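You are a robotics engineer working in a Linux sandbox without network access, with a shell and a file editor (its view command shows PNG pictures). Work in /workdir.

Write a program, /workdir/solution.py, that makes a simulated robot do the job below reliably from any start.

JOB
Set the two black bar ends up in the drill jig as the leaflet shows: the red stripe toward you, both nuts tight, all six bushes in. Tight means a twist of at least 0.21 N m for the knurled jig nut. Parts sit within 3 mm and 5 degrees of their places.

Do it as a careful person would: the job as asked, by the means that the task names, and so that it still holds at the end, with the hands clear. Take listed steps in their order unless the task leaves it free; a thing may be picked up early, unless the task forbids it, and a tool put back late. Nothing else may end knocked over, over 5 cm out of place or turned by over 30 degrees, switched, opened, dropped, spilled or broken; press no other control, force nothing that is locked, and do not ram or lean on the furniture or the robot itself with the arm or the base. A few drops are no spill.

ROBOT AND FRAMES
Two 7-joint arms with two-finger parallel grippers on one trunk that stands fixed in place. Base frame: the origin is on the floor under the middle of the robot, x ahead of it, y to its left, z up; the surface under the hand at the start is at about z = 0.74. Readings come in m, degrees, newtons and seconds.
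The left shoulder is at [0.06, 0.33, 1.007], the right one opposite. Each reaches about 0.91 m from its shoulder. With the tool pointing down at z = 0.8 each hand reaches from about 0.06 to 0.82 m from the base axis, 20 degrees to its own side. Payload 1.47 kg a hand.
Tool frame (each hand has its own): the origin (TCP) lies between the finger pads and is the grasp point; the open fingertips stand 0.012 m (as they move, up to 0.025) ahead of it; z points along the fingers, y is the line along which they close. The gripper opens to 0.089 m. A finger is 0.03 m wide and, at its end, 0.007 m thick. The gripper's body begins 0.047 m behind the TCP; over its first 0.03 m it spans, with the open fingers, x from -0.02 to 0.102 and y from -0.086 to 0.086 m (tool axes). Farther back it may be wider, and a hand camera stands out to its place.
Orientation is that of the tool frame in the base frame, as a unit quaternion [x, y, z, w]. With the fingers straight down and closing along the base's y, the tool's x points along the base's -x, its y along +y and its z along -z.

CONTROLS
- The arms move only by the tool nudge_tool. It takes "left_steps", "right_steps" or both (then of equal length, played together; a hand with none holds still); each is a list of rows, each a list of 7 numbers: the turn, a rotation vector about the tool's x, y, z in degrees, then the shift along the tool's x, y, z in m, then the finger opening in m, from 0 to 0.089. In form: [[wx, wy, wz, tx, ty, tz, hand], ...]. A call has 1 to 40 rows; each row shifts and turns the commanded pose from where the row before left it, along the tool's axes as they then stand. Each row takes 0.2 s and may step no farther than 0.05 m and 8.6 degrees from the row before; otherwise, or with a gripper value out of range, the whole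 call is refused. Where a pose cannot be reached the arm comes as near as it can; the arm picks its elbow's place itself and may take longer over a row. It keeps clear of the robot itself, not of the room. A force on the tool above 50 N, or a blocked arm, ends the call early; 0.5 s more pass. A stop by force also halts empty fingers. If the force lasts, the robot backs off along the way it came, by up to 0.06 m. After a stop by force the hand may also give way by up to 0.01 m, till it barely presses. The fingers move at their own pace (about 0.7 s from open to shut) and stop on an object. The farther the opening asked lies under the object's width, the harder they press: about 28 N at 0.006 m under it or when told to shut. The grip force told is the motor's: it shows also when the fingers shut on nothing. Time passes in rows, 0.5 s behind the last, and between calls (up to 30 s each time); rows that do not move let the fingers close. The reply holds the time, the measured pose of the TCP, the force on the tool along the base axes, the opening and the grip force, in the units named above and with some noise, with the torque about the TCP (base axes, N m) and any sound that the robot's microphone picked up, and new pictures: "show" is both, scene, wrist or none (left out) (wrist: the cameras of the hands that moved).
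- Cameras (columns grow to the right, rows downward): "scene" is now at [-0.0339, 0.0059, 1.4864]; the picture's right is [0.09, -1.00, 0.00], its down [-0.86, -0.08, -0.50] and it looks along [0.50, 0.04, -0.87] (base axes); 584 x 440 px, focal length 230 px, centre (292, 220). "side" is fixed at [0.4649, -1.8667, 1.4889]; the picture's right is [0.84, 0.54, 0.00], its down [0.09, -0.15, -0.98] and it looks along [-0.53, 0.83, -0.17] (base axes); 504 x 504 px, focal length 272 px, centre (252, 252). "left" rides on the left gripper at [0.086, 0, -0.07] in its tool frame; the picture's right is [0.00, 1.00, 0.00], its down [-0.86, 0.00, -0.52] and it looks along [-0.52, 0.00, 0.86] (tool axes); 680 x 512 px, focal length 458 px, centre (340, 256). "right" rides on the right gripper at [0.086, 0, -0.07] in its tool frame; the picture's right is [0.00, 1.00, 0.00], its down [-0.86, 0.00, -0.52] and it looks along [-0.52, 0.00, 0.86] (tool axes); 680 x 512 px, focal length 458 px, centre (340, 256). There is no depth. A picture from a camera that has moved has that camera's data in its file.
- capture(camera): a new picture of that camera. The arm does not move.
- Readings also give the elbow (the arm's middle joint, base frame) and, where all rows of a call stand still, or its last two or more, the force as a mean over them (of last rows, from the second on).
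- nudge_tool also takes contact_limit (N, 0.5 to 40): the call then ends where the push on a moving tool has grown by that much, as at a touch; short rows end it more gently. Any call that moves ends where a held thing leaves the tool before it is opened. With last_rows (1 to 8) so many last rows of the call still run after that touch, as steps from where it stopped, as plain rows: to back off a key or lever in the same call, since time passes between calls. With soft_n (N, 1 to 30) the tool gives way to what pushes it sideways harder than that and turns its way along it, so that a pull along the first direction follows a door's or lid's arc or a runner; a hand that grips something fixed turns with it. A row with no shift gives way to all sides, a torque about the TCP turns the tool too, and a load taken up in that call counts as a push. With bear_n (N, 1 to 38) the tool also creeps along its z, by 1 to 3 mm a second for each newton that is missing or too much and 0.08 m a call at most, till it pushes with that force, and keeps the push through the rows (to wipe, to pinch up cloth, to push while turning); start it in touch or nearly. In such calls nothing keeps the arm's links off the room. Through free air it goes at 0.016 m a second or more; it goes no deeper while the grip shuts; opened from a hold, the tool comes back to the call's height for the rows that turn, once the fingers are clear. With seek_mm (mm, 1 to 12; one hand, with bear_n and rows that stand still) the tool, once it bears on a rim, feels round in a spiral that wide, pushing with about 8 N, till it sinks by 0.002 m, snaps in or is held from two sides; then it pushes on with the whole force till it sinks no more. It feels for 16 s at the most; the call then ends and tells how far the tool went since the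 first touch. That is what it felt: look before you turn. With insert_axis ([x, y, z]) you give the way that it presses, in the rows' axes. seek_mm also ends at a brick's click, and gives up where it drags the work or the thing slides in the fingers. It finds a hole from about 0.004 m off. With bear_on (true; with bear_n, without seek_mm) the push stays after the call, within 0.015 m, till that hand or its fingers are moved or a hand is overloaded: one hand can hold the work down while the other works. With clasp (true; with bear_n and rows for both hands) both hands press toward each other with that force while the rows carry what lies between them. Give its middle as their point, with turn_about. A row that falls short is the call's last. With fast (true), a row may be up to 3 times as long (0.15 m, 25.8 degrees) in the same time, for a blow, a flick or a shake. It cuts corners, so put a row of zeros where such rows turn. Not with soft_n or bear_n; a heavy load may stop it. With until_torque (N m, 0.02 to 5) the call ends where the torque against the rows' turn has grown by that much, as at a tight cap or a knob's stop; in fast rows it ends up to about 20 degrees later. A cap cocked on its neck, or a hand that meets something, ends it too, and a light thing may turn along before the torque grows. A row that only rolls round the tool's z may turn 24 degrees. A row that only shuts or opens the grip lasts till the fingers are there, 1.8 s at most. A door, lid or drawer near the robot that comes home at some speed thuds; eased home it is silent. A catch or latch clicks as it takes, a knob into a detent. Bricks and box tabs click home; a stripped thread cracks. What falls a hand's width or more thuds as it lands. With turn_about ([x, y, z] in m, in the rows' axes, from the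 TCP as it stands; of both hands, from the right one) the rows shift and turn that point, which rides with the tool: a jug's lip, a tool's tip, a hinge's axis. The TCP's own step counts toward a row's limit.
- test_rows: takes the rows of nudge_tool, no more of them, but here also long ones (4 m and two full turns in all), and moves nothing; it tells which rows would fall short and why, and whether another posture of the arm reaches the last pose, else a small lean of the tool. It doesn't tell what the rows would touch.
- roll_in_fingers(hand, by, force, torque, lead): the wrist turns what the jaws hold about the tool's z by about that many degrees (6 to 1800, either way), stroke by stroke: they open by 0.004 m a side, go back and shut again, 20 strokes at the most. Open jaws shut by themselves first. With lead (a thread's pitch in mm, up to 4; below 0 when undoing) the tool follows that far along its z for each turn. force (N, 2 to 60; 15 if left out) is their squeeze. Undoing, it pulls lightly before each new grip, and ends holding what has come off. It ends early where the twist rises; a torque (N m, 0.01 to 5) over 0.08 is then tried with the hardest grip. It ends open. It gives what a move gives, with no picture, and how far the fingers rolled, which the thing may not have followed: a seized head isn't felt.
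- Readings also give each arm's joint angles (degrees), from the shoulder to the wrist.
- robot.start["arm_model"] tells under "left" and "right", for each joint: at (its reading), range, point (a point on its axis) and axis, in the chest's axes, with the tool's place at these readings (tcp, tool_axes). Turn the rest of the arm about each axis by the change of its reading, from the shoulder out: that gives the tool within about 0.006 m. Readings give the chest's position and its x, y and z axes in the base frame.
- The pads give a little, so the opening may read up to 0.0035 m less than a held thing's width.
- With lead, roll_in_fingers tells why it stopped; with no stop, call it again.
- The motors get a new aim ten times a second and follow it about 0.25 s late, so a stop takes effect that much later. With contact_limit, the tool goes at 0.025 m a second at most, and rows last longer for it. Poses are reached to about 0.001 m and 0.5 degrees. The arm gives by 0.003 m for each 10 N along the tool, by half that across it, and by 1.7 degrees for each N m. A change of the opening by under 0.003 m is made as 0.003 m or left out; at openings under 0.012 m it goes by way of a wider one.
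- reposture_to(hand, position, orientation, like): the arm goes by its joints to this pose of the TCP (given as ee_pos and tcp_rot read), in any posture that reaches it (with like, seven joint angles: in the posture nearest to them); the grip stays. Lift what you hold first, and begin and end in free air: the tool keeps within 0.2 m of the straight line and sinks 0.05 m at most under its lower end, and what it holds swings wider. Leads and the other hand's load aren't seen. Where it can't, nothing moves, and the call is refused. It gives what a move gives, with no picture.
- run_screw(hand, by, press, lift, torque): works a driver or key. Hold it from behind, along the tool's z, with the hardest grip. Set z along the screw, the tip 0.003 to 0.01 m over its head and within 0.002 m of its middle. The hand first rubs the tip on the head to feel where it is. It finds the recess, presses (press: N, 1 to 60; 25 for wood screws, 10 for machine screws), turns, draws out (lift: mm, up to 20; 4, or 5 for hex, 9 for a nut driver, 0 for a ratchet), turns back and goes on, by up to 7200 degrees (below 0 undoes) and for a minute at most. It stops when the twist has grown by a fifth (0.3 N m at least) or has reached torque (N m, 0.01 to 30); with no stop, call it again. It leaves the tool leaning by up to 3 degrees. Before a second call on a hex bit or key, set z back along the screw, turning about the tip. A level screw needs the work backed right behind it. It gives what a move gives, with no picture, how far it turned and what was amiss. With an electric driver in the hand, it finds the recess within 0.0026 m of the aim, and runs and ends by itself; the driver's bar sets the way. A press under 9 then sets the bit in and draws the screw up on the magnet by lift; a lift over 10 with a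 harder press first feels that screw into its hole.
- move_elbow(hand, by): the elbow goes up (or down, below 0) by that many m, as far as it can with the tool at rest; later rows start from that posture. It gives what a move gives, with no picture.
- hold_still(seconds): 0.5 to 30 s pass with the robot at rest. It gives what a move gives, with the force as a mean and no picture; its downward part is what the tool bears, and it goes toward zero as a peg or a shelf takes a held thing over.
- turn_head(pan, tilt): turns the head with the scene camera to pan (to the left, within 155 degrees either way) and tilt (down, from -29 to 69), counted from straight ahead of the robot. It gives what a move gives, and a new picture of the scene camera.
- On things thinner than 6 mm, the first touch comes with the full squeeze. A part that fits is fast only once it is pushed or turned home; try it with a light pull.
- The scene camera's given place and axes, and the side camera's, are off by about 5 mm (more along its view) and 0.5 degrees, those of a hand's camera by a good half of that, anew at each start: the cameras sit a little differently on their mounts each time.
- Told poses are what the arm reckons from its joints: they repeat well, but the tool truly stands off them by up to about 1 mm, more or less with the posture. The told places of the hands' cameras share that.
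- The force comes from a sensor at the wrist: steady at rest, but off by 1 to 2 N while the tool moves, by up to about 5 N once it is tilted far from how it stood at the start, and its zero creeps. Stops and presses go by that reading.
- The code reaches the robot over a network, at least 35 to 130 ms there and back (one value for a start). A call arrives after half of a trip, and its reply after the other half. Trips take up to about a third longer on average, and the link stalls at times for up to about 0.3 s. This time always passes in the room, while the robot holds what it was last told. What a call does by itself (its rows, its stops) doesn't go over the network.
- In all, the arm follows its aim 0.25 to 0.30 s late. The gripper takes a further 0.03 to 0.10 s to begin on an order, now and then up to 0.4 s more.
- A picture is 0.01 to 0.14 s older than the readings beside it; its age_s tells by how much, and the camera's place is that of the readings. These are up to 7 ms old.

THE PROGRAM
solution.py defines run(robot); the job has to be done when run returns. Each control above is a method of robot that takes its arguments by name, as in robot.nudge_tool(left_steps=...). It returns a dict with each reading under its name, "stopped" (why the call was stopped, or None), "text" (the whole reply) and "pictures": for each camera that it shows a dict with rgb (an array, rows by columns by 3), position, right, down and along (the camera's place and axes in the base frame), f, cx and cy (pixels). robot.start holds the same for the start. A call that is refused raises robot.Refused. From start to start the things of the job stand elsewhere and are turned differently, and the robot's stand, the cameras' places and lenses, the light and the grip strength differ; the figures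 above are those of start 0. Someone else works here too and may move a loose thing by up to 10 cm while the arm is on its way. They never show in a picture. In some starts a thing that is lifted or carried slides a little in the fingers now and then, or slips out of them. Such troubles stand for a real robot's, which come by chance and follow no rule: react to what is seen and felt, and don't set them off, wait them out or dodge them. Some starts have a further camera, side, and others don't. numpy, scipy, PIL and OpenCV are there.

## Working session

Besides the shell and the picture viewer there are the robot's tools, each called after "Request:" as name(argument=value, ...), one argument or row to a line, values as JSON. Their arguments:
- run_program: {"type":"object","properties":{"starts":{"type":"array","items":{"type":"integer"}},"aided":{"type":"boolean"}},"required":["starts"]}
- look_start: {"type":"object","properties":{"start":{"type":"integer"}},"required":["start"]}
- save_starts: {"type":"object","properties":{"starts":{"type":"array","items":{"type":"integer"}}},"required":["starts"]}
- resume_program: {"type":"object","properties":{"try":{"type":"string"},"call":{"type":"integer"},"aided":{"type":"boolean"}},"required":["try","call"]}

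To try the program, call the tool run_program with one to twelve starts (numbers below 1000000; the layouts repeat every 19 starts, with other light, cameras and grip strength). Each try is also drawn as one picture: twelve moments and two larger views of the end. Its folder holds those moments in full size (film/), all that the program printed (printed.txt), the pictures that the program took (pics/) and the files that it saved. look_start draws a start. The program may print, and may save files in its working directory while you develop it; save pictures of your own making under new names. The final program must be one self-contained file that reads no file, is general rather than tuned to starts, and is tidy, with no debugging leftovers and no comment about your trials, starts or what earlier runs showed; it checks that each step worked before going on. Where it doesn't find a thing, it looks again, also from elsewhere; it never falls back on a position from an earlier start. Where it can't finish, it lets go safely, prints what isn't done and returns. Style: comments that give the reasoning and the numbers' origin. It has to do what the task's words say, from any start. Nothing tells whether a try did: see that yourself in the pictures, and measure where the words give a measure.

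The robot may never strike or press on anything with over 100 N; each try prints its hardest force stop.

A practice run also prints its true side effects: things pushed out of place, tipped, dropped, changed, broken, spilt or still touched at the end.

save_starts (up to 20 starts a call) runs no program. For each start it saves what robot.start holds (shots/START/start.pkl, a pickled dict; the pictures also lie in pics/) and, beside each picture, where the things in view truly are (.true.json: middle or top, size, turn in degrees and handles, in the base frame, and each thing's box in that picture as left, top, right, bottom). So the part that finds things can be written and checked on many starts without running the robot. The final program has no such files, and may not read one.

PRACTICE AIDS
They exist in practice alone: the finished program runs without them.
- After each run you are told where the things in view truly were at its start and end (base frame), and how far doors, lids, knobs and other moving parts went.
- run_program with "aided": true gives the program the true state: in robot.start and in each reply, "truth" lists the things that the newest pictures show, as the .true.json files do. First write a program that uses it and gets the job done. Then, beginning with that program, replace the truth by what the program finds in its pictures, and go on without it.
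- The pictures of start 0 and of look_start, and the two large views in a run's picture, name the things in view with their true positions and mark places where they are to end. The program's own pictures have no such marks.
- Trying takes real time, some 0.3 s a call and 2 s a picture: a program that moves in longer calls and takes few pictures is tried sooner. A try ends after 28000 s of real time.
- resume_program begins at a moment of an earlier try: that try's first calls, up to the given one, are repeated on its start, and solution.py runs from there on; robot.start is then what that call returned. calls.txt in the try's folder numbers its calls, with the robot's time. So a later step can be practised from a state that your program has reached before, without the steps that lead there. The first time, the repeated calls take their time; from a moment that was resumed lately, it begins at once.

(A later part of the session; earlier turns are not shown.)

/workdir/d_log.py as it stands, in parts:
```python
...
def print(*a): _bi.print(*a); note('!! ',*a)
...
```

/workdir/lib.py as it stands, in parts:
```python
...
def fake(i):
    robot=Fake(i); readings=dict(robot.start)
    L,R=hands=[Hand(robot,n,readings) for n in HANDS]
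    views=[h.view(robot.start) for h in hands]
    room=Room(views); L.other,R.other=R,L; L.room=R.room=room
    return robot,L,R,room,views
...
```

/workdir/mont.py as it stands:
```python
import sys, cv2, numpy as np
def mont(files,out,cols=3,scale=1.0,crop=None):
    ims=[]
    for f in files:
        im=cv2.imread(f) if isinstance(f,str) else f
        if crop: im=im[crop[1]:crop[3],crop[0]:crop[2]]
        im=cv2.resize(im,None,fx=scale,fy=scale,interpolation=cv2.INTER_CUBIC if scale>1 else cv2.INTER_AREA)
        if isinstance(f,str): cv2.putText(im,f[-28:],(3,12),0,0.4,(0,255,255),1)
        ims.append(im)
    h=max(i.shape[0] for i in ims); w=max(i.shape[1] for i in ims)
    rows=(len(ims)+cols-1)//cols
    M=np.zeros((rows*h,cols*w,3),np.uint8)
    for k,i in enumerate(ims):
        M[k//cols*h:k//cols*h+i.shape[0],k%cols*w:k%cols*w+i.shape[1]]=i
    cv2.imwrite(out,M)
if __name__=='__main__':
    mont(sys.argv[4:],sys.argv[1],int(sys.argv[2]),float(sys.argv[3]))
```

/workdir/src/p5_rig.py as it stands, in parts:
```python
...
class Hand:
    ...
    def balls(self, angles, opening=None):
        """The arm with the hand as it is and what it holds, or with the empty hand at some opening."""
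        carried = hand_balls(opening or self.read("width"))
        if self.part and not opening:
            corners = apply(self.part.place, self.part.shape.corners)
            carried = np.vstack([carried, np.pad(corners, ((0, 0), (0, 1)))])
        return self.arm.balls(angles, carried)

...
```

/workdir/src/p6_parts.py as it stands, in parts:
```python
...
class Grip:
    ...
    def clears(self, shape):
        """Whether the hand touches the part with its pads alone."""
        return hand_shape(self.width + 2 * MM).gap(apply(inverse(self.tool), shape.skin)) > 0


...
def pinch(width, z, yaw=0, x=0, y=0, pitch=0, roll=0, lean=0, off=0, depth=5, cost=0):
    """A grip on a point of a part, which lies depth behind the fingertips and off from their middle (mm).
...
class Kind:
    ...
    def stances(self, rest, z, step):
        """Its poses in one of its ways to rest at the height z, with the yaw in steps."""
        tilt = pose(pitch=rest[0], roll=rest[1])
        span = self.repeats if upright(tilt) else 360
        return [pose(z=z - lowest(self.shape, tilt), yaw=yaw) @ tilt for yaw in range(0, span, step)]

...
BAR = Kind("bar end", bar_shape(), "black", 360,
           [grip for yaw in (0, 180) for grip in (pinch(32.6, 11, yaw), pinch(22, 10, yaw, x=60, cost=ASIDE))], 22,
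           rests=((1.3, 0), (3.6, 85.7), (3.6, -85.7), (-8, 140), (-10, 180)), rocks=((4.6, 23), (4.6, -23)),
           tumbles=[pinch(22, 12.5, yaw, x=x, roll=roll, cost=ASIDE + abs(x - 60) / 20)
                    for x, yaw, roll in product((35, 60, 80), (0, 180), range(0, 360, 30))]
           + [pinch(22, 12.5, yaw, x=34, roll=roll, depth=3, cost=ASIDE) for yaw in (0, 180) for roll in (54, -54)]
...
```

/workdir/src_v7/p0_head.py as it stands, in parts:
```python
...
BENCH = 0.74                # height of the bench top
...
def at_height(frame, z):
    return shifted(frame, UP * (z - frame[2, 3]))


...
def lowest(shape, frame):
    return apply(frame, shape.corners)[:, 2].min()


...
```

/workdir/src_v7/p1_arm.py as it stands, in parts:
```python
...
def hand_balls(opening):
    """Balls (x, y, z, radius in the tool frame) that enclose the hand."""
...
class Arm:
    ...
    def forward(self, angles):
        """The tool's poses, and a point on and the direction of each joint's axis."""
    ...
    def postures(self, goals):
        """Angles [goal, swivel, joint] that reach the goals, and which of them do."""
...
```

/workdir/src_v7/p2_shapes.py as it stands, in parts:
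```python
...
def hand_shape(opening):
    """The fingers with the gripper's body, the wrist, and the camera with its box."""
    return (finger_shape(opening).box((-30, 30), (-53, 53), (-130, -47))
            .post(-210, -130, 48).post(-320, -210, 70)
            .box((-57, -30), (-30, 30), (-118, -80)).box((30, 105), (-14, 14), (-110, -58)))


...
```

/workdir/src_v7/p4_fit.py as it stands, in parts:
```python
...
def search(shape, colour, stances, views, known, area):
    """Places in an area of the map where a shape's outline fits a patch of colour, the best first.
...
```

```bash
cd /workdir && sed -n '625,702p' runs/032_start70/log.txt | grep -v "^  f" | cut -c1-220 | uniq -c; cat t36.py; cat lib.py
```

```text
      1    c287 l nudge1 {'show': 'wrist'} t685 [408.7 235.9 920.4] F [ 0.3 -0.1 -0.4] w88.8 q3 58  
      1    c288 l repos  t688 [408.5 235.3 920. ] F [ 0.   0.3 -0.3] w88.8 q [-50. -36.  60. 141.  35.  64. 122.] like [-51. -37.  60. 141.  35.  65. 121.]  
      1    c289 l nudge1 {'show': 'wrist'} t689 [408.4 235.2 919.9] F [ 0.1  0.4 -0.3] w88.8 q3 60  
      1    puzzled bar end 0.68 [409. 236. 754.] [-0.07 -0.99  0.08]
      1    stock [('bridge plate', [396, -10, 741]), ('sleeve', [628, -198, 740]), ('sleeve', [552, 262, 740]), ('nut', [503, -107, 740]), ('nut', [641, 160, 741]), ('bar end', [397, 181, 756], [-0.06, -1.0, 0.07])]
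      1 == move_aside bar end[396.9 181.1 756.3]
      1 == reach_for bar end[396.9 181.1 756.3]
      1    c290 l nudge2  t716 [408.4 235.2 920. ] F [-0.3  0.2 -0.5] w28.8 q3 60  
      1    REFUSED reposture_to it found no way there; nothing moved
      1    c291 l repos  t718 [ 379.8  170.4 1049.8] F [-0.2  0.3 -0.6] w28.8 q [  2. -26.  20. 126.   9.  78.  70.] like [  2. -25.  20. 126.   9.  78.  70.]  
      1    REFUSED reposture_to it found no way there; nothing moved
      1    c292 l repos  t720 [ 379.9  170.5 1049.7] F [ 0.1  0.4 -0.6] w28.8 q [  1. -26.  20. 126.   9.  78. 121.] like [  2. -25.  20. 126.   9.  78. 122.]  
      1    REFUSED reposture_to it found no way there; nothing moved
      1    c293 l repos  t723 [ 379.8  170.1 1049.8] F [ 0.   0.3 -0.8] w28.8 q [  2. -25.  20. 126.   8.  78.  19.] like [  2. -25.  20. 126.   9.  78.  18.]  
      1    REFUSED reposture_to it found no way there; nothing moved
      1    c294 l repos  t726 [ 379.8  170.4 1050.2] F [-0.2  0.1 -0.6] w28.8 q [  1. -26.  20. 126.   9.  78. 121.] like [  2. -25.  20. 126.   9.  78. 122.]  
      1    c295 l repos  t729 [ 379.9  170.3 1049.9] F [ 0.1  0.4 -0.4] w28.8 q [  3. -25.  19. 126.   8.  78.  19.] like [  2. -25.  20. 126.   9.  78.  18.]  
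      2    REFUSED reposture_to it found no way there; nothing moved
      1    c296 l repos  t731 [ 379.6  170.4 1050.3] F [ 0.1  0.1 -0.1] w28.8 q [  0. -26.  21. 126.   9.  78.  70.] like [  2. -25.  20. 126.   9.  78.  70.]  
      1    c297 l repos  t733 [ 392.8  224.  1059.7] F [-0.3  0.8 -0.5] w28.8 q [-16. -53.  19. 151.  40.  58.  47.] like [-17. -53.  20. 150.  40.  59.  46.]  
      1    REFUSED reposture_to it found no way there; nothing moved
      1    c298 l repos  t735 [ 379.5  170.1 1049.9] F [ 0.1  0.4 -0.3] w28.8 q [  1. -26.  21. 126.   9.  78. 121.] like [  2. -25.  20. 126.   9.  78. 122.]  
      1    c299 l repos  t738 [ 393.1  223.3 1060.2] F [ 0.1  0.  -0.4] w28.8 q [-16. -53.  19. 150.  40.  58.  47.] like [-17. -53.  20. 150.  40.  59.  46.]  
      1    REFUSED reposture_to it found no way there; nothing moved
      1    c300 l repos  t739 [ 380.3  169.9 1050.3] F [ 0.   0.3 -0.3] w28.8 q [  2. -25.  20. 126.   8.  78.  19.] like [  2. -25.  20. 126.   9.  78.  18.]  
      1    c301 l repos  t741 [ 393.3  224.  1059.7] F [ 0.8  0.1 -0.1] w28.8 q [-16. -53.  20. 150.  40.  58.  47.] like [-17. -53.  20. 150.  40.  59.  46.]  
      1    REFUSED reposture_to it found no way there; nothing moved
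      1    c302 l repos  t743 [ 379.7  169.6 1050.4] F [ 0.1  0.1 -0.3] w28.8 q [  1. -26.  21. 126.   9.  78. 122.] like [  2. -25.  20. 126.   9.  78. 122.]  
      1    c303 l repos  t746 [ 379.7  170.  1050.3] F [ 0.1  0.1 -0.3] w28.8 q [  3. -25.  19. 126.   8.  78.  19.] like [  2. -25.  20. 126.   9.  78.  18.]  
      1    c304 l repos  t748 [ 392.6  223.9 1060.2] F [ 0.  -0.1 -0.6] w28.8 q [-16. -53.  19. 150.  40.  59.  47.] like [-17. -53.  20. 150.  40.  59.  46.]  
      1    REFUSED reposture_to it found no way there; nothing moved
      1    c305 l repos  t749 [ 392.7  223.7 1060.2] F [ 0.   0.1 -0.4] w28.8 q [-16. -53.  19. 150.  40.  59.  47.] like [-17. -53.  20. 150.  40.  59.  46.]  
      1    REFUSED reposture_to it found no way there; nothing moved
      1    c306 l repos  t751 [ 409.   235.3 1070.4] F [ 0.1  0.1 -0.4] w28.8 q [-38. -32.  40. 122.  20.  85. 130.] like [-38. -32.  40. 122.  20.  85. 130.]  
      1    c307 l repos  t754 [ 379.6  170.2 1049.8] F [-0.1  0.2  0.2] w28.8 q [  2. -26.  20. 126.   9.  78.  70.] like [  2. -25.  20. 126.   9.  78.  70.]  
      1    REFUSED reposture_to it found no way there; nothing moved
      1    c308 l repos  t756 [ 409.1  235.1 1070.5] F [-0.4 -0.2 -0.5] w28.8 q [-38. -32.  40. 121.  20.  85. 131.] like [-38. -32.  40. 122.  20.  85. 130.]  
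      1    c309 l repos  t757 [ 380.   169.7 1049.9] F [-0.4  0.5  0. ] w28.8 q [  2. -26.  20. 126.   9.  78. 122.] like [  2. -25.  20. 126.   9.  78. 122.]  
      1    REFUSED reposture_to it found no way there; nothing moved
      1    c310 l repos  t759 [ 409.   235.3 1069.7] F [-0.3  0.2 -0.3] w28.8 q [-38. -32.  40. 122.  20.  84. 130.] like [-38. -32.  40. 122.  20.  85. 130.]  
      1    c311 l repos  t762 [ 380.2  170.6 1050.2] F [-0.1  0.4 -0.2] w28.8 q [  1. -26.  20. 126.   9.  78.  18.] like [  2. -25.  20. 126.   9.  78.  18.]  
      1    REFUSED reposture_to it found no way there; nothing moved
      1    c312 l repos  t765 [ 409.   235.4 1069.6] F [0.1 0.  0. ] w28.8 q [-37. -32.  39. 122.  20.  84. 131.] like [-38. -32.  40. 122.  20.  85. 130.]  
      1    c313 l repos  t767 [ 379.6  170.2 1049.8] F [-0.3  0.3 -0.2] w28.8 q [  1. -26.  20. 126.   9.  78. 121.] like [  2. -25.  20. 126.   9.  78. 122.]  
      1    c314 l repos  t770 [ 380.   169.9 1049.9] F [-0.1  0.3 -0.4] w28.8 q [  3. -25.  19. 126.   8.  78.  19.] like [  2. -25.  20. 126.   9.  78.  18.]  
      1    REFUSED reposture_to it found no way there; nothing moved
      1    c315 l repos  t773 [ 408.4  235.3 1070.1] F [-0.5  0.  -0.4] w28.8 q [-37. -32.  40. 122.  20.  84. 131.] like [-38. -32.  40. 122.  20.  85. 130.]  
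      1    REFUSED reposture_to it found no way there; nothing moved
      1    c316 l repos  t774 [ 408.4  235.6 1070. ] F [-0.2 -0.1 -0.3] w28.8 q [-37. -32.  40. 122.  20.  84. 131.] like [-38. -32.  40. 122.  20.  85. 130.]  
      1    c317 l repos  t776 [ 379.8  170.3 1050.1] F [ 0.4  0.3 -0.1] w28.8 q [  2. -26.  20. 126.   9.  78.  70.] like [  2. -25.  20. 126.   9.  78.  70.]  
      1    c318 l repos  t778 [ 393.3  223.6 1059.5] F [ 0.2  0.1 -0.5] w28.8 q [-16. -53.  19. 151.  40.  58.  47.] like [-17. -53.  20. 150.  40.  59.  46.]  
      1    REFUSED reposture_to it found no way there; nothing moved
      1    c319 l repos  t780 [ 409.4  235.3 1070.3] F [-0.1  0.  -0.4] w28.8 q [-38. -32.  40. 122.  20.  85. 130.] like [-38. -32.  40. 122.  20.  85. 130.]  
      1    c320 l repos  t782 [ 379.5  170.5 1049.8] F [-0.2  0.5 -0.3] w28.8 q [  1. -26.  20. 126.   9.  78. 121.] like [  2. -25.  20. 126.   9.  78. 122.]  
      1    c321 l repos  t784 [ 393.4  224.2 1059.9] F [ 0.   0.2 -0.4] w28.8 q [-16. -53.  19. 151.  40.  58.  47.] like [-17. -53.  20. 150.  40.  59.  46.]  
      1    REFUSED reposture_to it found no way there; nothing moved
      1    c322 l repos  t787 [ 408.7  235.7 1071. ] F [-0.1  0.  -0.6] w28.8 q [-38. -32.  40. 122.  20.  85. 130.] like [-38. -32.  40. 122.  20.  85. 130.]  
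      1    c323 l repos  t790 [ 380.   170.1 1050. ] F [0.6 0.5 0.1] w28.8 q [  2. -26.  20. 126.   9.  78.  18.] like [  2. -25.  20. 126.   9.  78.  18.]  
      1    c324 l repos  t792 [ 392.9  223.6 1060. ] F [ 0.3  0.  -0.4] w28.8 q [-16. -53.  19. 150.  40.  58.  47.] like [-17. -53.  20. 150.  40.  59.  46.]  
      1    REFUSED reposture_to it found no way there; nothing moved
      1    c325 l repos  t794 [ 408.6  235.5 1070.6] F [-0.4  0.1 -0.4] w28.8 q [-38. -32.  40. 121.  20.  85. 130.] like [-38. -32.  40. 122.  20.  85. 130.]  
      1    c326 l repos  t796 [ 379.7  170.4 1049.9] F [ 0.1 -0.2 -0.1] w28.8 q [  1. -26.  20. 126.   9.  78. 122.] like [  2. -25.  20. 126.   9.  78. 122.]  
      1    c327 l repos  t799 [ 380.   169.9 1050.2] F [ 0.   0.  -0.4] w28.8 q [  4. -25.  19. 126.   8.  78.  19.] like [  2. -25.  20. 126.   9.  78.  18.]  
      1    c328 l repos  t800 [ 393.6  224.1 1060.2] F [ 0.   0.3 -0.3] w28.8 q [-16. -53.  19. 150.  40.  58.  47.] like [-17. -53.  20. 150.  40.  59.  46.]  
      1    REFUSED reposture_to it found no way there; nothing moved
      1    c329 l repos  t803 [ 408.9  235.3 1070.5] F [-0.3 -0.3 -0.5] w28.8 q [-38. -32.  40. 122.  20.  85. 130.] like [-38. -32.  40. 122.  20.  85. 130.]  
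      1    c330 l repos  t805 [ 393.   223.6 1060.2] F [ 0.4  0.  -0.3] w28.8 q [-15. -53.  19. 150.  40.  58.  47.] like [-17. -53.  20. 150.  40.  59.  46.]  
      1    REFUSED reposture_to it found no way there; nothing moved
      1 !!  Trying to put in the right bar end: the left arm finds no clear way to [0.39 0.22 0.91].
      1 == free_hand
      1    c331 l nudge2  t807 [ 393.   223.6 1060.2] F [ 0.3 -0.2 -0.3] w36.0 q3 19  
      1 == survey
from t29 import *
job,part=case2(int(sys.argv[1]))
_p=Hand.passable; R=[]
def p(self,stops):
    ok=_p(self,stops); S=[self.angles,*stops]
    g,h=self.gaps(np.vstack([np.linspace(a,b,25) for a,b in zip(S,S[1:])]))
    i=np.unravel_index(g.argmin(),g.shape); R.append((ok,len(stops),round(g.min()*1e3,1),[int(x) for x in i],round(g[0].min()*1e3,1),round(g[-1].min()*1e3,1),round(h.min(),3),np.degrees(stops[-1]).round())); return ok
Hand.passable=p
try: job.bring(job.todo[0])
except Trouble as e: print(e)
print(len(R),OVER_ALL)
for r in sorted(R,key=lambda r:-r[2])[:5]: print(*r)
import glob,pickle,json,time,sys,os
for _f in sorted(glob.glob('/workdir/src/p*.py')): exec(compile(open(_f).read(),_f,'exec'))
from mont import mont
np.set_printoptions(precision=4,suppress=True,linewidth=170)
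def tool_of(r,h):
    T=np.eye(4);T[:3,:3]=Rotation.from_quat(r[h+'_tcp_rot']).as_matrix();T[:3,3]=r[h+'_ee_pos'];return T
def start_views(i):
    st=pickle.load(open(f'/workdir/shots/{i}/start.pkl','rb'))
    return st,[View(st['pictures'][h],Camera(),tool_of(st,h),.089) for h in HANDS]
def bgr(v,g=.75): return (255*(np.clip(v.rgb,0,255)/255)**g).astype(np.uint8)[:,:,::-1].copy()
class Fake:
    """kinematic stand-in: reposture only"""
    class Refused(Exception): pass
    def __init__(s,i):
        s.start=pickle.load(open(f'/workdir/shots/{i}/start.pkl','rb')); s.state={k:v for k,v in s.start.items() if k!='pictures'}; s.n=0
    def reposture_to(s,hand,position,orientation,like):
        s.n+=1; s.state.update({hand+'_ee_pos':position,hand+'_tcp_rot':orientation,hand+'_joint angles':like,'stopped':None}); return dict(s.state)
def fake(i):
    robot=Fake(i); readings=dict(robot.start)
    L,R=hands=[Hand(robot,n,readings) for n in HANDS]
    views=[h.view(robot.start) for h in hands]
    room=Room(views); L.other,R.other=R,L; L.room=R.room=room
    return robot,L,R,room,views
def load_views(path):
    raw=pickle.load(open(path,'rb')); cams={h:Camera() for h in HANDS}
    V=[View(p,cams[h],T,w) for h,p,T,w,_ in raw]
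    truth={}
    for r in raw:
        for t in r[4] or []: truth[(t['name'],tuple(t['centre']))]=t
    return V,list(truth.values()),[r[0] for r in raw]
def mask_im(v):
    im=np.zeros(v.rgb.shape,np.uint8); im[v.mask('bench')]=(40,70,100); im[v.mask('beech')]=(0,200,200); im[v.mask('green')]=(0,160,0); im[v.mask('red')]=(0,0,255); im[v.mask('brass')]=(0,140,255)
    b,m=v.mask('black'),v.mask('metal'); im[b]=(255,0,0); im[m]=(255,255,255); im[b&m]=(255,150,150); return im
def overlay(v,things,others=(),z=1,crop=None,pad=30,g=.65):
    im=cv2.resize(bgr(v,g),None,fx=z,fy=z,interpolation=cv2.INTER_CUBIC); U=[]
    for t in things:
        P,_=visible_edges(v,t,others); uv=v.project(P)[0]; U.append(uv)
        for u,w in (uv+.5)*z-.5: cv2.circle(im,(int(round(u)),int(round(w))),1 if z>1 else 0,(0,255,0),-1)
    if crop and len(np.vstack(U)):
        U=np.vstack(U); lo=np.maximum(U.min(0)-pad,0).astype(int)*z; hi=(U.max(0)+pad).astype(int)*z; im=im[lo[1]:hi[1],lo[0]:hi[0]]
    return im
def note(*a): pass
def job_for(d):
    i=int(d.split('start')[1].split('_')[0])%19; V,T,H=load_views(d+'/views.pkl')
    job=Job(Fake(i)); job.right.park(); job.room=job.left.room=job.right.room=Room(V[:2]); job.room.survey(V[:6])
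    job.jig=Thing(JIG,search(JIG,'green',[pose(z=JIG_TOP,yaw=a) for a in range(-20,21,2)],V[2:6],[],job.room.area)[0])
    fit(job.jig,V[6:10],(10,10,0,0,0,2),reach=14,calibrate=True); job.take_stock(V[2:6]); job.left.travel(tool_pose(.45,.1,.94,180))
    return job,V,T
def map_im(job,z=1):
    im=np.zeros(job.room.area.shape+(3,),np.uint8); im[job.room.area]=(60,100,150)
    def put(P,c):
        ij=((P-MAP[0,0])[:,:2]/CELL).round().astype(int); k=(ij>=0).all(1)&(ij<im.shape[:2]).all(1); im[ij[k,0],ij[k,1]]=c if np.ndim(c)<2 else c[k]
    for th in job.known: put(th.skin,255)
    put(job.room.leaflets.data,(0,160,0))
    h=(job.strays[:,2]-BENCH)/.075; put(job.strays,np.c_[255*(1-h),0*h,255*h].astype(np.uint8))
    return cv2.resize(im[::-1,::-1].copy(),None,fx=z,fy=z,interpolation=cv2.INTER_NEAREST)
class Run:
    def __init__(s,d):
        s.d=d=glob.glob(f'/workdir/runs/{d}*')[0] if '/' not in d else d
        s.raw=pickle.load(open(d+'/views.pkl','rb')); s.fits=pickle.load(open(d+'/fits.pkl','rb')); s.cams={h:Camera() for h in HANDS}; s.cache={}
        s.v(0).colour; s.v(1).colour
        for f in s.fits: s.cams[s.raw[f['views'][0]][0]].mount=f['mount']
    def v(s,n):
        if n not in s.cache: h,p,T,w,_=s.raw[n]; s.cache[n]=View(p,s.cams[h],T,w)
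        return s.cache[n]
    def thing(s,name,F):
        K={s.kind.name:s.kind for s in STEPS}
        return Part(K[name],F) if name in K else Thing({'jig':JIG,'block':BLOCK}[name],F)
    def fit(s,i,which='after'):
        f=s.fits[i]; return s.thing(f['name'],f[which]),[s.v(n) for n in f['views']],[s.thing(*o) for o in f['others']]
    def show(s,i,z=3,crop=True,pad=25):
        t,V,O=s.fit(i); return overlay(V[-1],[t],O,z,crop,pad)
import io,zlib,__main__
def load_state(d,call,robot=None):
    f=glob.glob(f'/workdir/runs/{d}*/state_{call}.z')[0]; i=int(f.split('start')[1].split('/')[0].split('_')[0])%19; robot=robot or Fake(i)
    G={k:v for k,v in globals().items() if isinstance(v,(Kind,Shape,type))}
    G.update({'step%d'%i:s for i,s in enumerate(STEPS)}); G.update({'shape '+s.kind.name:s.kind.shape for s in STEPS}); G['robot']=robot
    class U(pickle.Unpickler):
        def persistent_load(s,k): return G[k]
    job=U(io.BytesIO(zlib.decompress(open(f,'rb').read()))).load(); robot.state={k:v for k,v in job.left.readings.items() if k!='pictures'}
    return job
```

```bash
cd /workdir && export OPENBLAS_NUM_THREADS=1 && cat > t39.py <<'E'
from lib import *
import re
Q=[]
for f in glob.glob('runs/*/log.txt'):
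    for l in open(f):
        m=re.search(r' ([lr]) repos .* q \[(.*?)\] like \[(.*?)\]',l)
        if m: Q.append((m.group(1),np.array(m.group(2).split(),float),np.array(m.group(3).split(),float)))
print(len(Q))
q=np.array([x[1] for x in Q]); like=np.array([x[2] for x in Q])
for i in np.argsort(-like[:,3])[:14]: print(Q[i][0],q[i],like[i])
robot,L,R,room,views=fake(13)
print(np.degrees(L.arm.limits))
T=L.arm.forward(np.radians([[-17,-53,20,150,40,59,46.]]))[0][0]
for z in (.91,.863,.773):
    a,g=L.arm.postures([at_height(T,z)]); print(z); 
    for x,ok in zip(a[0],g[0]):
        c,r=L.arm.balls(x[None],hand_balls(.029)); d=np.linalg.norm(c[0,8:,None]-c[0,None,:3],axis=2)-r[8:,None]-r[:3]
        print(np.degrees(x).round(),ok,d.min().round(3),c[0,10].round(3))
E
python3 t39.py; grep -c REFUSED runs/*/log.txt | grep -v ":0" | tr '\n' ' '
```

```text
1239
l [ 19. -48.  20. 163.  17.  64. 148.] [ 20. -48.  20. 163.  16.  64. 149.]
l [ 19. -48.  20. 163.  17.  64. 148.] [ 20. -48.  20. 163.  16.  64. 149.]
l [  13.  -24.  -22.  162.  120.   24. -140.] [  12.  -24.  -20.  162.  120.   24. -139.]
r [ -1. -37.  61. 160. 128.  12.   3.] [ -0. -36.  60. 160. 129.  12.   2.]
l [-23. -28.  18. 159.  56.  36.  14.] [-24. -28.  20. 159.  56.  36.  14.]
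l [ -8. -36.   1. 159.   1.  57. 128.] [ -7. -36.   0. 158.   0.  57. 129.]
l [ -8. -36.   1. 158.   1.  58. 128.] [ -7. -36.   0. 158.   0.  58. 129.]
l [ -6. -21.   1. 158. -38.  19.  46.] [ -5. -21.   0. 158. -39.  19.  46.]
l [-18. -47.  39. 157.  31.  66. 113.] [-19. -47.  40. 157.  31.  66. 112.]
l [-18. -47.  39. 157.  31.  66. 112.] [-19. -47.  40. 157.  31.  66. 112.]
r [ 48. -33.   2. 157.   1.  56. 126.] [ 49. -33.   0. 157.  -0.  56. 127.]
l [ -10.  -15.   26.  156.   40.    5. -111.] [  -5.  -14.   20.  157.   43.    1. -115.]
l [-35. -45.  37. 157.  28.  64. -64.] [-38. -46.  40. 157.  31.  66. -66.]
r [ 46. -33.   3. 156.   2.  56.  65.] [ 50. -33.   0. 156.   0.  56.  67.]
[[-175.  175.]
 [-116.  118.]
 [-175.  175.]
 [  -3.  181.]
 [-175.  175.]
 [ -95.  178.]
 [-175.  175.]]
0.91
[ 17. -37.   0. 171.  31.  18.  52.] True 0.039 [0.218 0.293 1.087]
[ -0. -38.  20. 168.  53.  25.  36.] True 0.048 [0.219 0.273 1.094]
[ 30. -39. -20. 172.  -1.  15.  72.] True 0.033 [0.224 0.319 1.081]
[-22. -45.  40. 166.  70.  39.  25.] True 0.058 [0.223 0.261 1.101]
[ 42. -43. -40. 171. -34.  19.  95.] True 0.008 [0.239 0.345 1.08 ]
[-53. -79.  60. 164.  89.  79.  18.] True 0.066 [0.227 0.253 1.105]
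[ 60. -58. -60. 167. -66.  34. 117.] True -0.003 [0.261 0.363 1.085]
[ -97. -173.   80.  176. -157.  150.   85.] False -0.007 [0.216 0.34  1.052]
[  90. -164.  -80.  173. -128.  131.  106.] False -0.031 [0.237 0.358 1.052]
0.863
[ 24. -25.   0. 170.  59.   6.  29.] True 0.038 [0.221 0.265 1.051]
[  5. -25.  20. 168.  73.  14.  18.] True 0.048 [0.226 0.254 1.058]
[ 36. -28. -20. 174.  23.   2.  54.] True 0.023 [0.218 0.296 1.039]
[-15. -31.  40. 167.  82.  24.  13.] True 0.054 [0.23  0.249 1.061]
[ 41. -29. -40. 174. -26.   2.  87.] True 0.0 [0.233 0.336 1.032]
[-38. -47.  60. 166.  91.  44.  12.] True 0.056 [0.231 0.247 1.062]
[ 53. -33. -60. 169. -64.   8. 114.] True -0.009 [0.259 0.361 1.037]
[ -67. -135.   80.  172.  130.  127.   35.] False 0.032 [0.219 0.272 1.048]
[ 73. -80. -80. 167. -94.  54. 127.] True -0.024 [0.274 0.368 1.042]
0.773
[ 21.   1.   0. 155. 136.  10. -52.] True 0.082 [0.299 0.23  1.013]
[  1.   1.  20. 155. 137.  10. -53.] True 0.082 [0.3   0.23  1.014]
[ 41.   1. -20. 155. 136.  10. -51.] True 0.082 [0.298 0.229 1.013]
[-20.   2.  40. 155. 137.   9. -54.] True 0.082 [0.301 0.231 1.014]
[ 37.  14. -40. 169. -46. -38. 107.] True 0.004 [0.251 0.356 0.945]
[-40.   3.  60. 154. 139.   9. -58.] True 0.082 [0.305 0.232 1.016]
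[ 56.  23. -60. 167. -54. -45. 119.] True 0.004 [0.264 0.364 0.949]
[-61.   5.  80. 154. 142.   7. -62.] False 0.081 [0.309 0.236 1.02 ]
[ 78.  82. -80. 159. -55. -93. 159.] False 0.014 [0.311 0.371 0.97 ]
runs/016_start41/log.txt:1 runs/017_start20/log.txt:3 runs/017_start24/log.txt:2 runs/017_start25/log.txt:1 runs/017_start28/log.txt:1 runs/017_start29/log.txt:1 runs/017_start30/log.txt:1 runs/018_start48/log.txt:1 runs/018_start57/log.txt:1 runs/024_start49/log.txt:1 runs/024_start53/log.txt:2 runs/024_start58/log.txt:3 runs/024_start62/log.txt:1 runs/032_start70/log.txt:189 runs/032_start81/log.txt:1 runs/032_start87/log.txt:1 
```

```bash
cd /workdir && for s in 87 81 76 78 70; do echo "#### $s"; grep -E "see_hold bar|left the tool|held thi|has left" runs/032_start$s/log.txt | cut -c1-150 ; done; cat t35.py
```

```text
#### 87
   c119 l nudge5  t219 [507.6 318.8 873.8] F [-0.1 -0.4 -0.1] w14.3 q3 -74 STOP stopped in row 4 (left hand): the held thing left the tool; the comman
!!  Trying to put in the left bar end: the bar end has left the fingers.
   c173 l repos  t384 [499.6 262.1 915.2] F [-0.3  1.1 -0.4] w15.0 q [ -10.  -15.   26.  156.   40.    5. -111.] like [  -5.  -14.   20.  157.   43.  
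!!  Trying to put in the left bar end: the bar end has left the fingers.
   c303 l nudge5  t754 [595.2 325.3 908.1] F [-0.1  0.6 -0.5] w15.3 q3 -77 STOP stopped in row 5 (left hand): the held thing left the tool; the comman
!!  Trying to put in the right bar end: the bar end has left the fingers.
   c364 r nudge5  t936 [ 640.6 -138.8  777.9] F [-0.7  0.2  0.6] w20.7 q3 4 STOP stopped in row 5 (right hand): the held thing left the tool; the comm
!!  Trying to put in the right bar end: the right hand was stopped: stopped in row 5 (right hand): the held thing left the tool; the commanded pose is
#### 81
   c219 l nudge5  t487 [428.3 314.  909.4] F [-0.1  0.7  0. ] w15.1 q3 1 STOP stopped in row 5 (left hand): the held thing left the tool; the commande
!!  Trying to put in the left bar end: the bar end has left the fingers.
#### 76
   c394 l repos  t972 [ 495.9 -138.2  909.5] F [-0.5  0.8  0.2] w14.8 q [  58.   53.    1.   51.  -30.   92. -139.] like [  59.   49.    0.   59.  -33
!!  Trying to put in the right bar end: the bar end has left the fingers.
   c430 r nudge5  t1084 [421.6 -36.3 789.4] F [ 0.9 -1.1  0.8] w10.1 q3 3 STOP stopped in row 5 (right hand): the held thing left the tool; the comman
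!!  Trying to put in the right bar end: the bar end has left the fingers.
#### 78
   c252 l nudge5  t643 [463.3 370.9 910.8] F [-0.1 -1.2 -0.1] w15.1 q3 2 STOP stopped in row 5 (left hand): the held thing left the tool; the commande
!!  Trying to put in the left bar end: the bar end has left the fingers.
#### 70
from lib import *
G=[g for g in BAR.fallen_grips]
for rest in BAR.rests[1:2]:
  for to in BAR.rocks+BAR.rests[:1]:
    A=BAR.stances(rest,BENCH,360)[0]; B=BAR.stances(to,BENCH,360)[0]
    for i,g in enumerate(G):
        lo=[(lowest(hand_shape(g.wide),F@g.tool)-BENCH)*1e3 for F in (A,B)]
        if min(lo)>-1.5 and max((F@g.tool)[2,2] for F in (A,B))<-.3: print(to,i,np.round(lo,1),[round(np.degrees(np.arccos(-(F@g.tool)[2,2]))) for F in (A,B)],g.suits(A),g.suits(B))
```

```bash
cd /workdir && export OPENBLAS_NUM_THREADS=1 && cat > t40.py <<'E'
from lib import *
A=BAR.stances(BAR.rests[1],BENCH,360)[0]
for depth in (3,4,4.5,5):
  for x in (34,):
    for roll in range(-62,-52,1):
      g=pinch(22,12.5,0,x=x,roll=roll,depth=depth)
      a=(lowest(hand_shape(g.wide),A@g.tool)-BENCH)*1e3
      if .3<a<.9: print(depth,x,roll,g.clears(BAR.shape),round(a,1),[(r,round((lowest(hand_shape(g.wide),BAR.stances((4.6,r),BENCH,360)[0]@g.tool)-BENCH)*1e3,1)) for r in (20,23,26,29)])
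E
python3 t40.py; sed -n '/def finger_shape/,/^def spigot/p' src/p2_shapes.py; sed -n '/def bar_shape/,/^def /p' src/p2_shapes.py
```

```text
3 34 -55 True 0.8 [(20, np.float64(-0.6)), (23, np.float64(0.3)), (26, np.float64(1.7)), (29, np.float64(3.0))]
3 34 -54 True 0.5 [(20, np.float64(-0.3)), (23, np.float64(0.6)), (26, np.float64(2.0)), (29, np.float64(3.3))]
4 34 -58 True 0.8 [(20, np.float64(-2.2)), (23, np.float64(-1.4)), (26, np.float64(-0.1)), (29, np.float64(1.2))]
4 34 -57 True 0.5 [(20, np.float64(-1.9)), (23, np.float64(-1.1)), (26, np.float64(0.2)), (29, np.float64(1.5))]
4.5 34 -59 True 0.6 [(20, np.float64(-2.8)), (23, np.float64(-2.1)), (26, np.float64(-0.8)), (29, np.float64(0.5))]
4.5 34 -58 True 0.3 [(20, np.float64(-2.6)), (23, np.float64(-1.8)), (26, np.float64(-0.5)), (29, np.float64(0.8))]
5 34 -61 True 0.8 [(20, np.float64(-3.7)), (23, np.float64(-3.0)), (26, np.float64(-1.7)), (29, np.float64(-0.5))]
5 34 -60 True 0.5 [(20, np.float64(-3.5)), (23, np.float64(-2.7)), (26, np.float64(-1.5)), (29, np.float64(-0.2))]
def finger_shape(opening):
    """The fingers and their links, in the tool frame."""
    half, tip = opening / 2 / MM, tip_length(opening) / MM
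    shape = Shape()
    for side in (1, -1):
        shape.box((-15, 15), (side * half, side * (half + 7)), (tip - 42, tip))
        shape.box((-8, 8), (side * half, side * (half + 13)), (tip - 42, tip - 10))
        shape.solid([(x, side * (half + y), tip - z) for x in (-15, 15)
                     for y, z in ((0, 38), (17, 38), (50, 62), (40, 80), (-8, 70))])
    return shape


@cache
def hand_shape(opening):
    """The fingers with the gripper's body, the wrist, and the camera with its box."""
    return (finger_shape(opening).box((-30, 30), (-53, 53), (-130, -47))
            .post(-210, -130, 48).post(-320, -210, 70)
            .box((-57, -30), (-30, 30), (-118, -80)).box((30, 105), (-14, 14), (-110, -58)))


# The jig's frame lies in the middle of the base's top, x away from the robot.
# A part's frame lies in the middle of its underside.
JIG_TOP = BENCH + 20 * MM
HOLE_X, POCKET_X, LANE_Y = -37.5, 14.5, 35      # spigot hole and saddle pocket of a bar end
STUD_Y, STUD_TOP = 82, 71                       # the studs stand beside the pockets
BLOCK_TOP = BENCH + 21 * MM


def jig_shape():
    shape = Shape().box((-62.5, 62.5), (-100, 100), (-20, 0)).rectangle((-62.5, 62.5), (-100, 100), 0)
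    for side in (1, -1):
        lane, stud = side * LANE_Y, side * STUD_Y
        shape.rim((HOLE_X, lane, 0), 6.2)
        shape.rectangle((POCKET_X - 15.5, POCKET_X + 15.5), (lane - 22.5, lane + 22.5), 0)
        shape.rod((POCKET_X, stud, 0), (POCKET_X, stud, STUD_TOP - 1), 4)
        shape.rim((POCKET_X, stud, STUD_TOP), 3)
    return shape


def plate_shape():
    shape = Shape().box((-28, 28), (-97, 97), (0, 12)).rectangle((-28, 28), (-97, 97), 12)
    shape.line((-28, -20, 12), (-18, -20, 12), (-18, 20, 12), (-28, 20, 12))    # the red stripe
    for side in (1, -1):
        shape.rim((0, side * STUD_Y, 12), 4.5)
        for x, radius in ((-18, 6.2), (0, 5.2), (18, 4.2)):
            shape.rim((x, side * LANE_Y, 12), radius)
    return shape


def saddle_shape():
    """The groove runs along x."""
    shape = Shape()
    for side in (1, -1):
        section = [(0, 0), (side * 22, 0), (side * 22, 28), (side * 13.8, 28), (0, 13.8)]
        shape.solid([(x, y, z) for x in (-15, 15) for y, z in section])
        for x in (-15, 15):
            shape.line(*[(x, y, z) for y, z in section])
        for y, z in section[1:4]:
            shape.line((-15, y, z), (15, y, z))
    return shape


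def bar_shape():
    """The frame lies under the clamp ring; the tube runs along x and bends up by 40 degrees."""
    shape = Shape().post(0, 24, 16.3).rim((0, 0, 24), 16.1).rim((0, 0, 24), 12, side=1)
    shape.rim((0, 0, 0), 16.1, side=-1).rim((0, 0, 0), 12, side=-1)
    shape.box((-28, -15), (-8, 8), (3, 21))                                     # the clamp's lugs
    knee, rise = np.array([98.2, 0, 12.5]), np.array([0.76, 0, 0.65])
    shape.rod((17, 0, 12.5), knee - (12, 0, 0), 11).rod(knee + 10 * rise, knee + 44 * rise, 11)
    shape.rod(knee - (12, 0, 0), knee + 10 * rise, 10.5, outline=False)
    return shape.rim(knee + 45.4 * rise, 9.8, rise)


def ring_shape(low, high, radius, bore, chamfer=0.5):
    """A bored cylinder.  An end shows by its flat face, or from behind by the chamfer's rim."""
    shape = Shape().post(low + chamfer, high - chamfer, radius).post(low, high, radius - chamfer, outline=False)
    for z, out in ((low, -1), (high, 1)):
        shape.rim((0, 0, z), radius - chamfer, side=out).rim((0, 0, z), bore, side=out)
        shape.rim((0, 0, z - out * chamfer), radius, side=-out)
    return shape


def nut_shape():
    """A knurled head on a boss."""
    shape = Shape().post(0, 7, 9).post(7, 16.3, 14.9).post(7, 17, 14, outline=False)
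    shape.rim((0, 0, 17), 14, side=1).rim((0, 0, 17), 5.1, side=1).rim((0, 0, 16.3), 14.9, side=-1)
    return shape.rim((0, 0, 7), 14.9).rim((0, 0, 0), 8.7, side=-1).rim((0, 0, 0), 5.1, side=-1)


def bush_shape(radius, bore):
    """A head 11 mm tall on a pin as long, which is 2 mm less in radius and has a 1 mm chamfer."""
    shape = ring_shape(11, 22, radius, bore).post(1, 11, radius - 2).post(0, 1, radius - 3, outline=False)
    return shape.rim((0, 0, 1), radius - 2, side=1).rim((0, 0, 0), radius - 3, side=-1)


def spigot_shape():
def bar_shape():
    """The frame lies under the clamp ring; the tube runs along x and bends up by 40 degrees."""
    shape = Shape().post(0, 24, 16.3).rim((0, 0, 24), 16.1).rim((0, 0, 24), 12, side=1)
    shape.rim((0, 0, 0), 16.1, side=-1).rim((0, 0, 0), 12, side=-1)
    shape.box((-28, -15), (-8, 8), (3, 21))                                     # the clamp's lugs
    knee, rise = np.array([98.2, 0, 12.5]), np.array([0.76, 0, 0.65])
    shape.rod((17, 0, 12.5), knee - (12, 0, 0), 11).rod(knee + 10 * rise, knee + 44 * rise, 11)
    shape.rod(knee - (12, 0, 0), knee + 10 * rise, 10.5, outline=False)
    return shape.rim(knee + 45.4 * rise, 9.8, rise)


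def ring_shape(low, high, radius, bore, chamfer=0.5):
```

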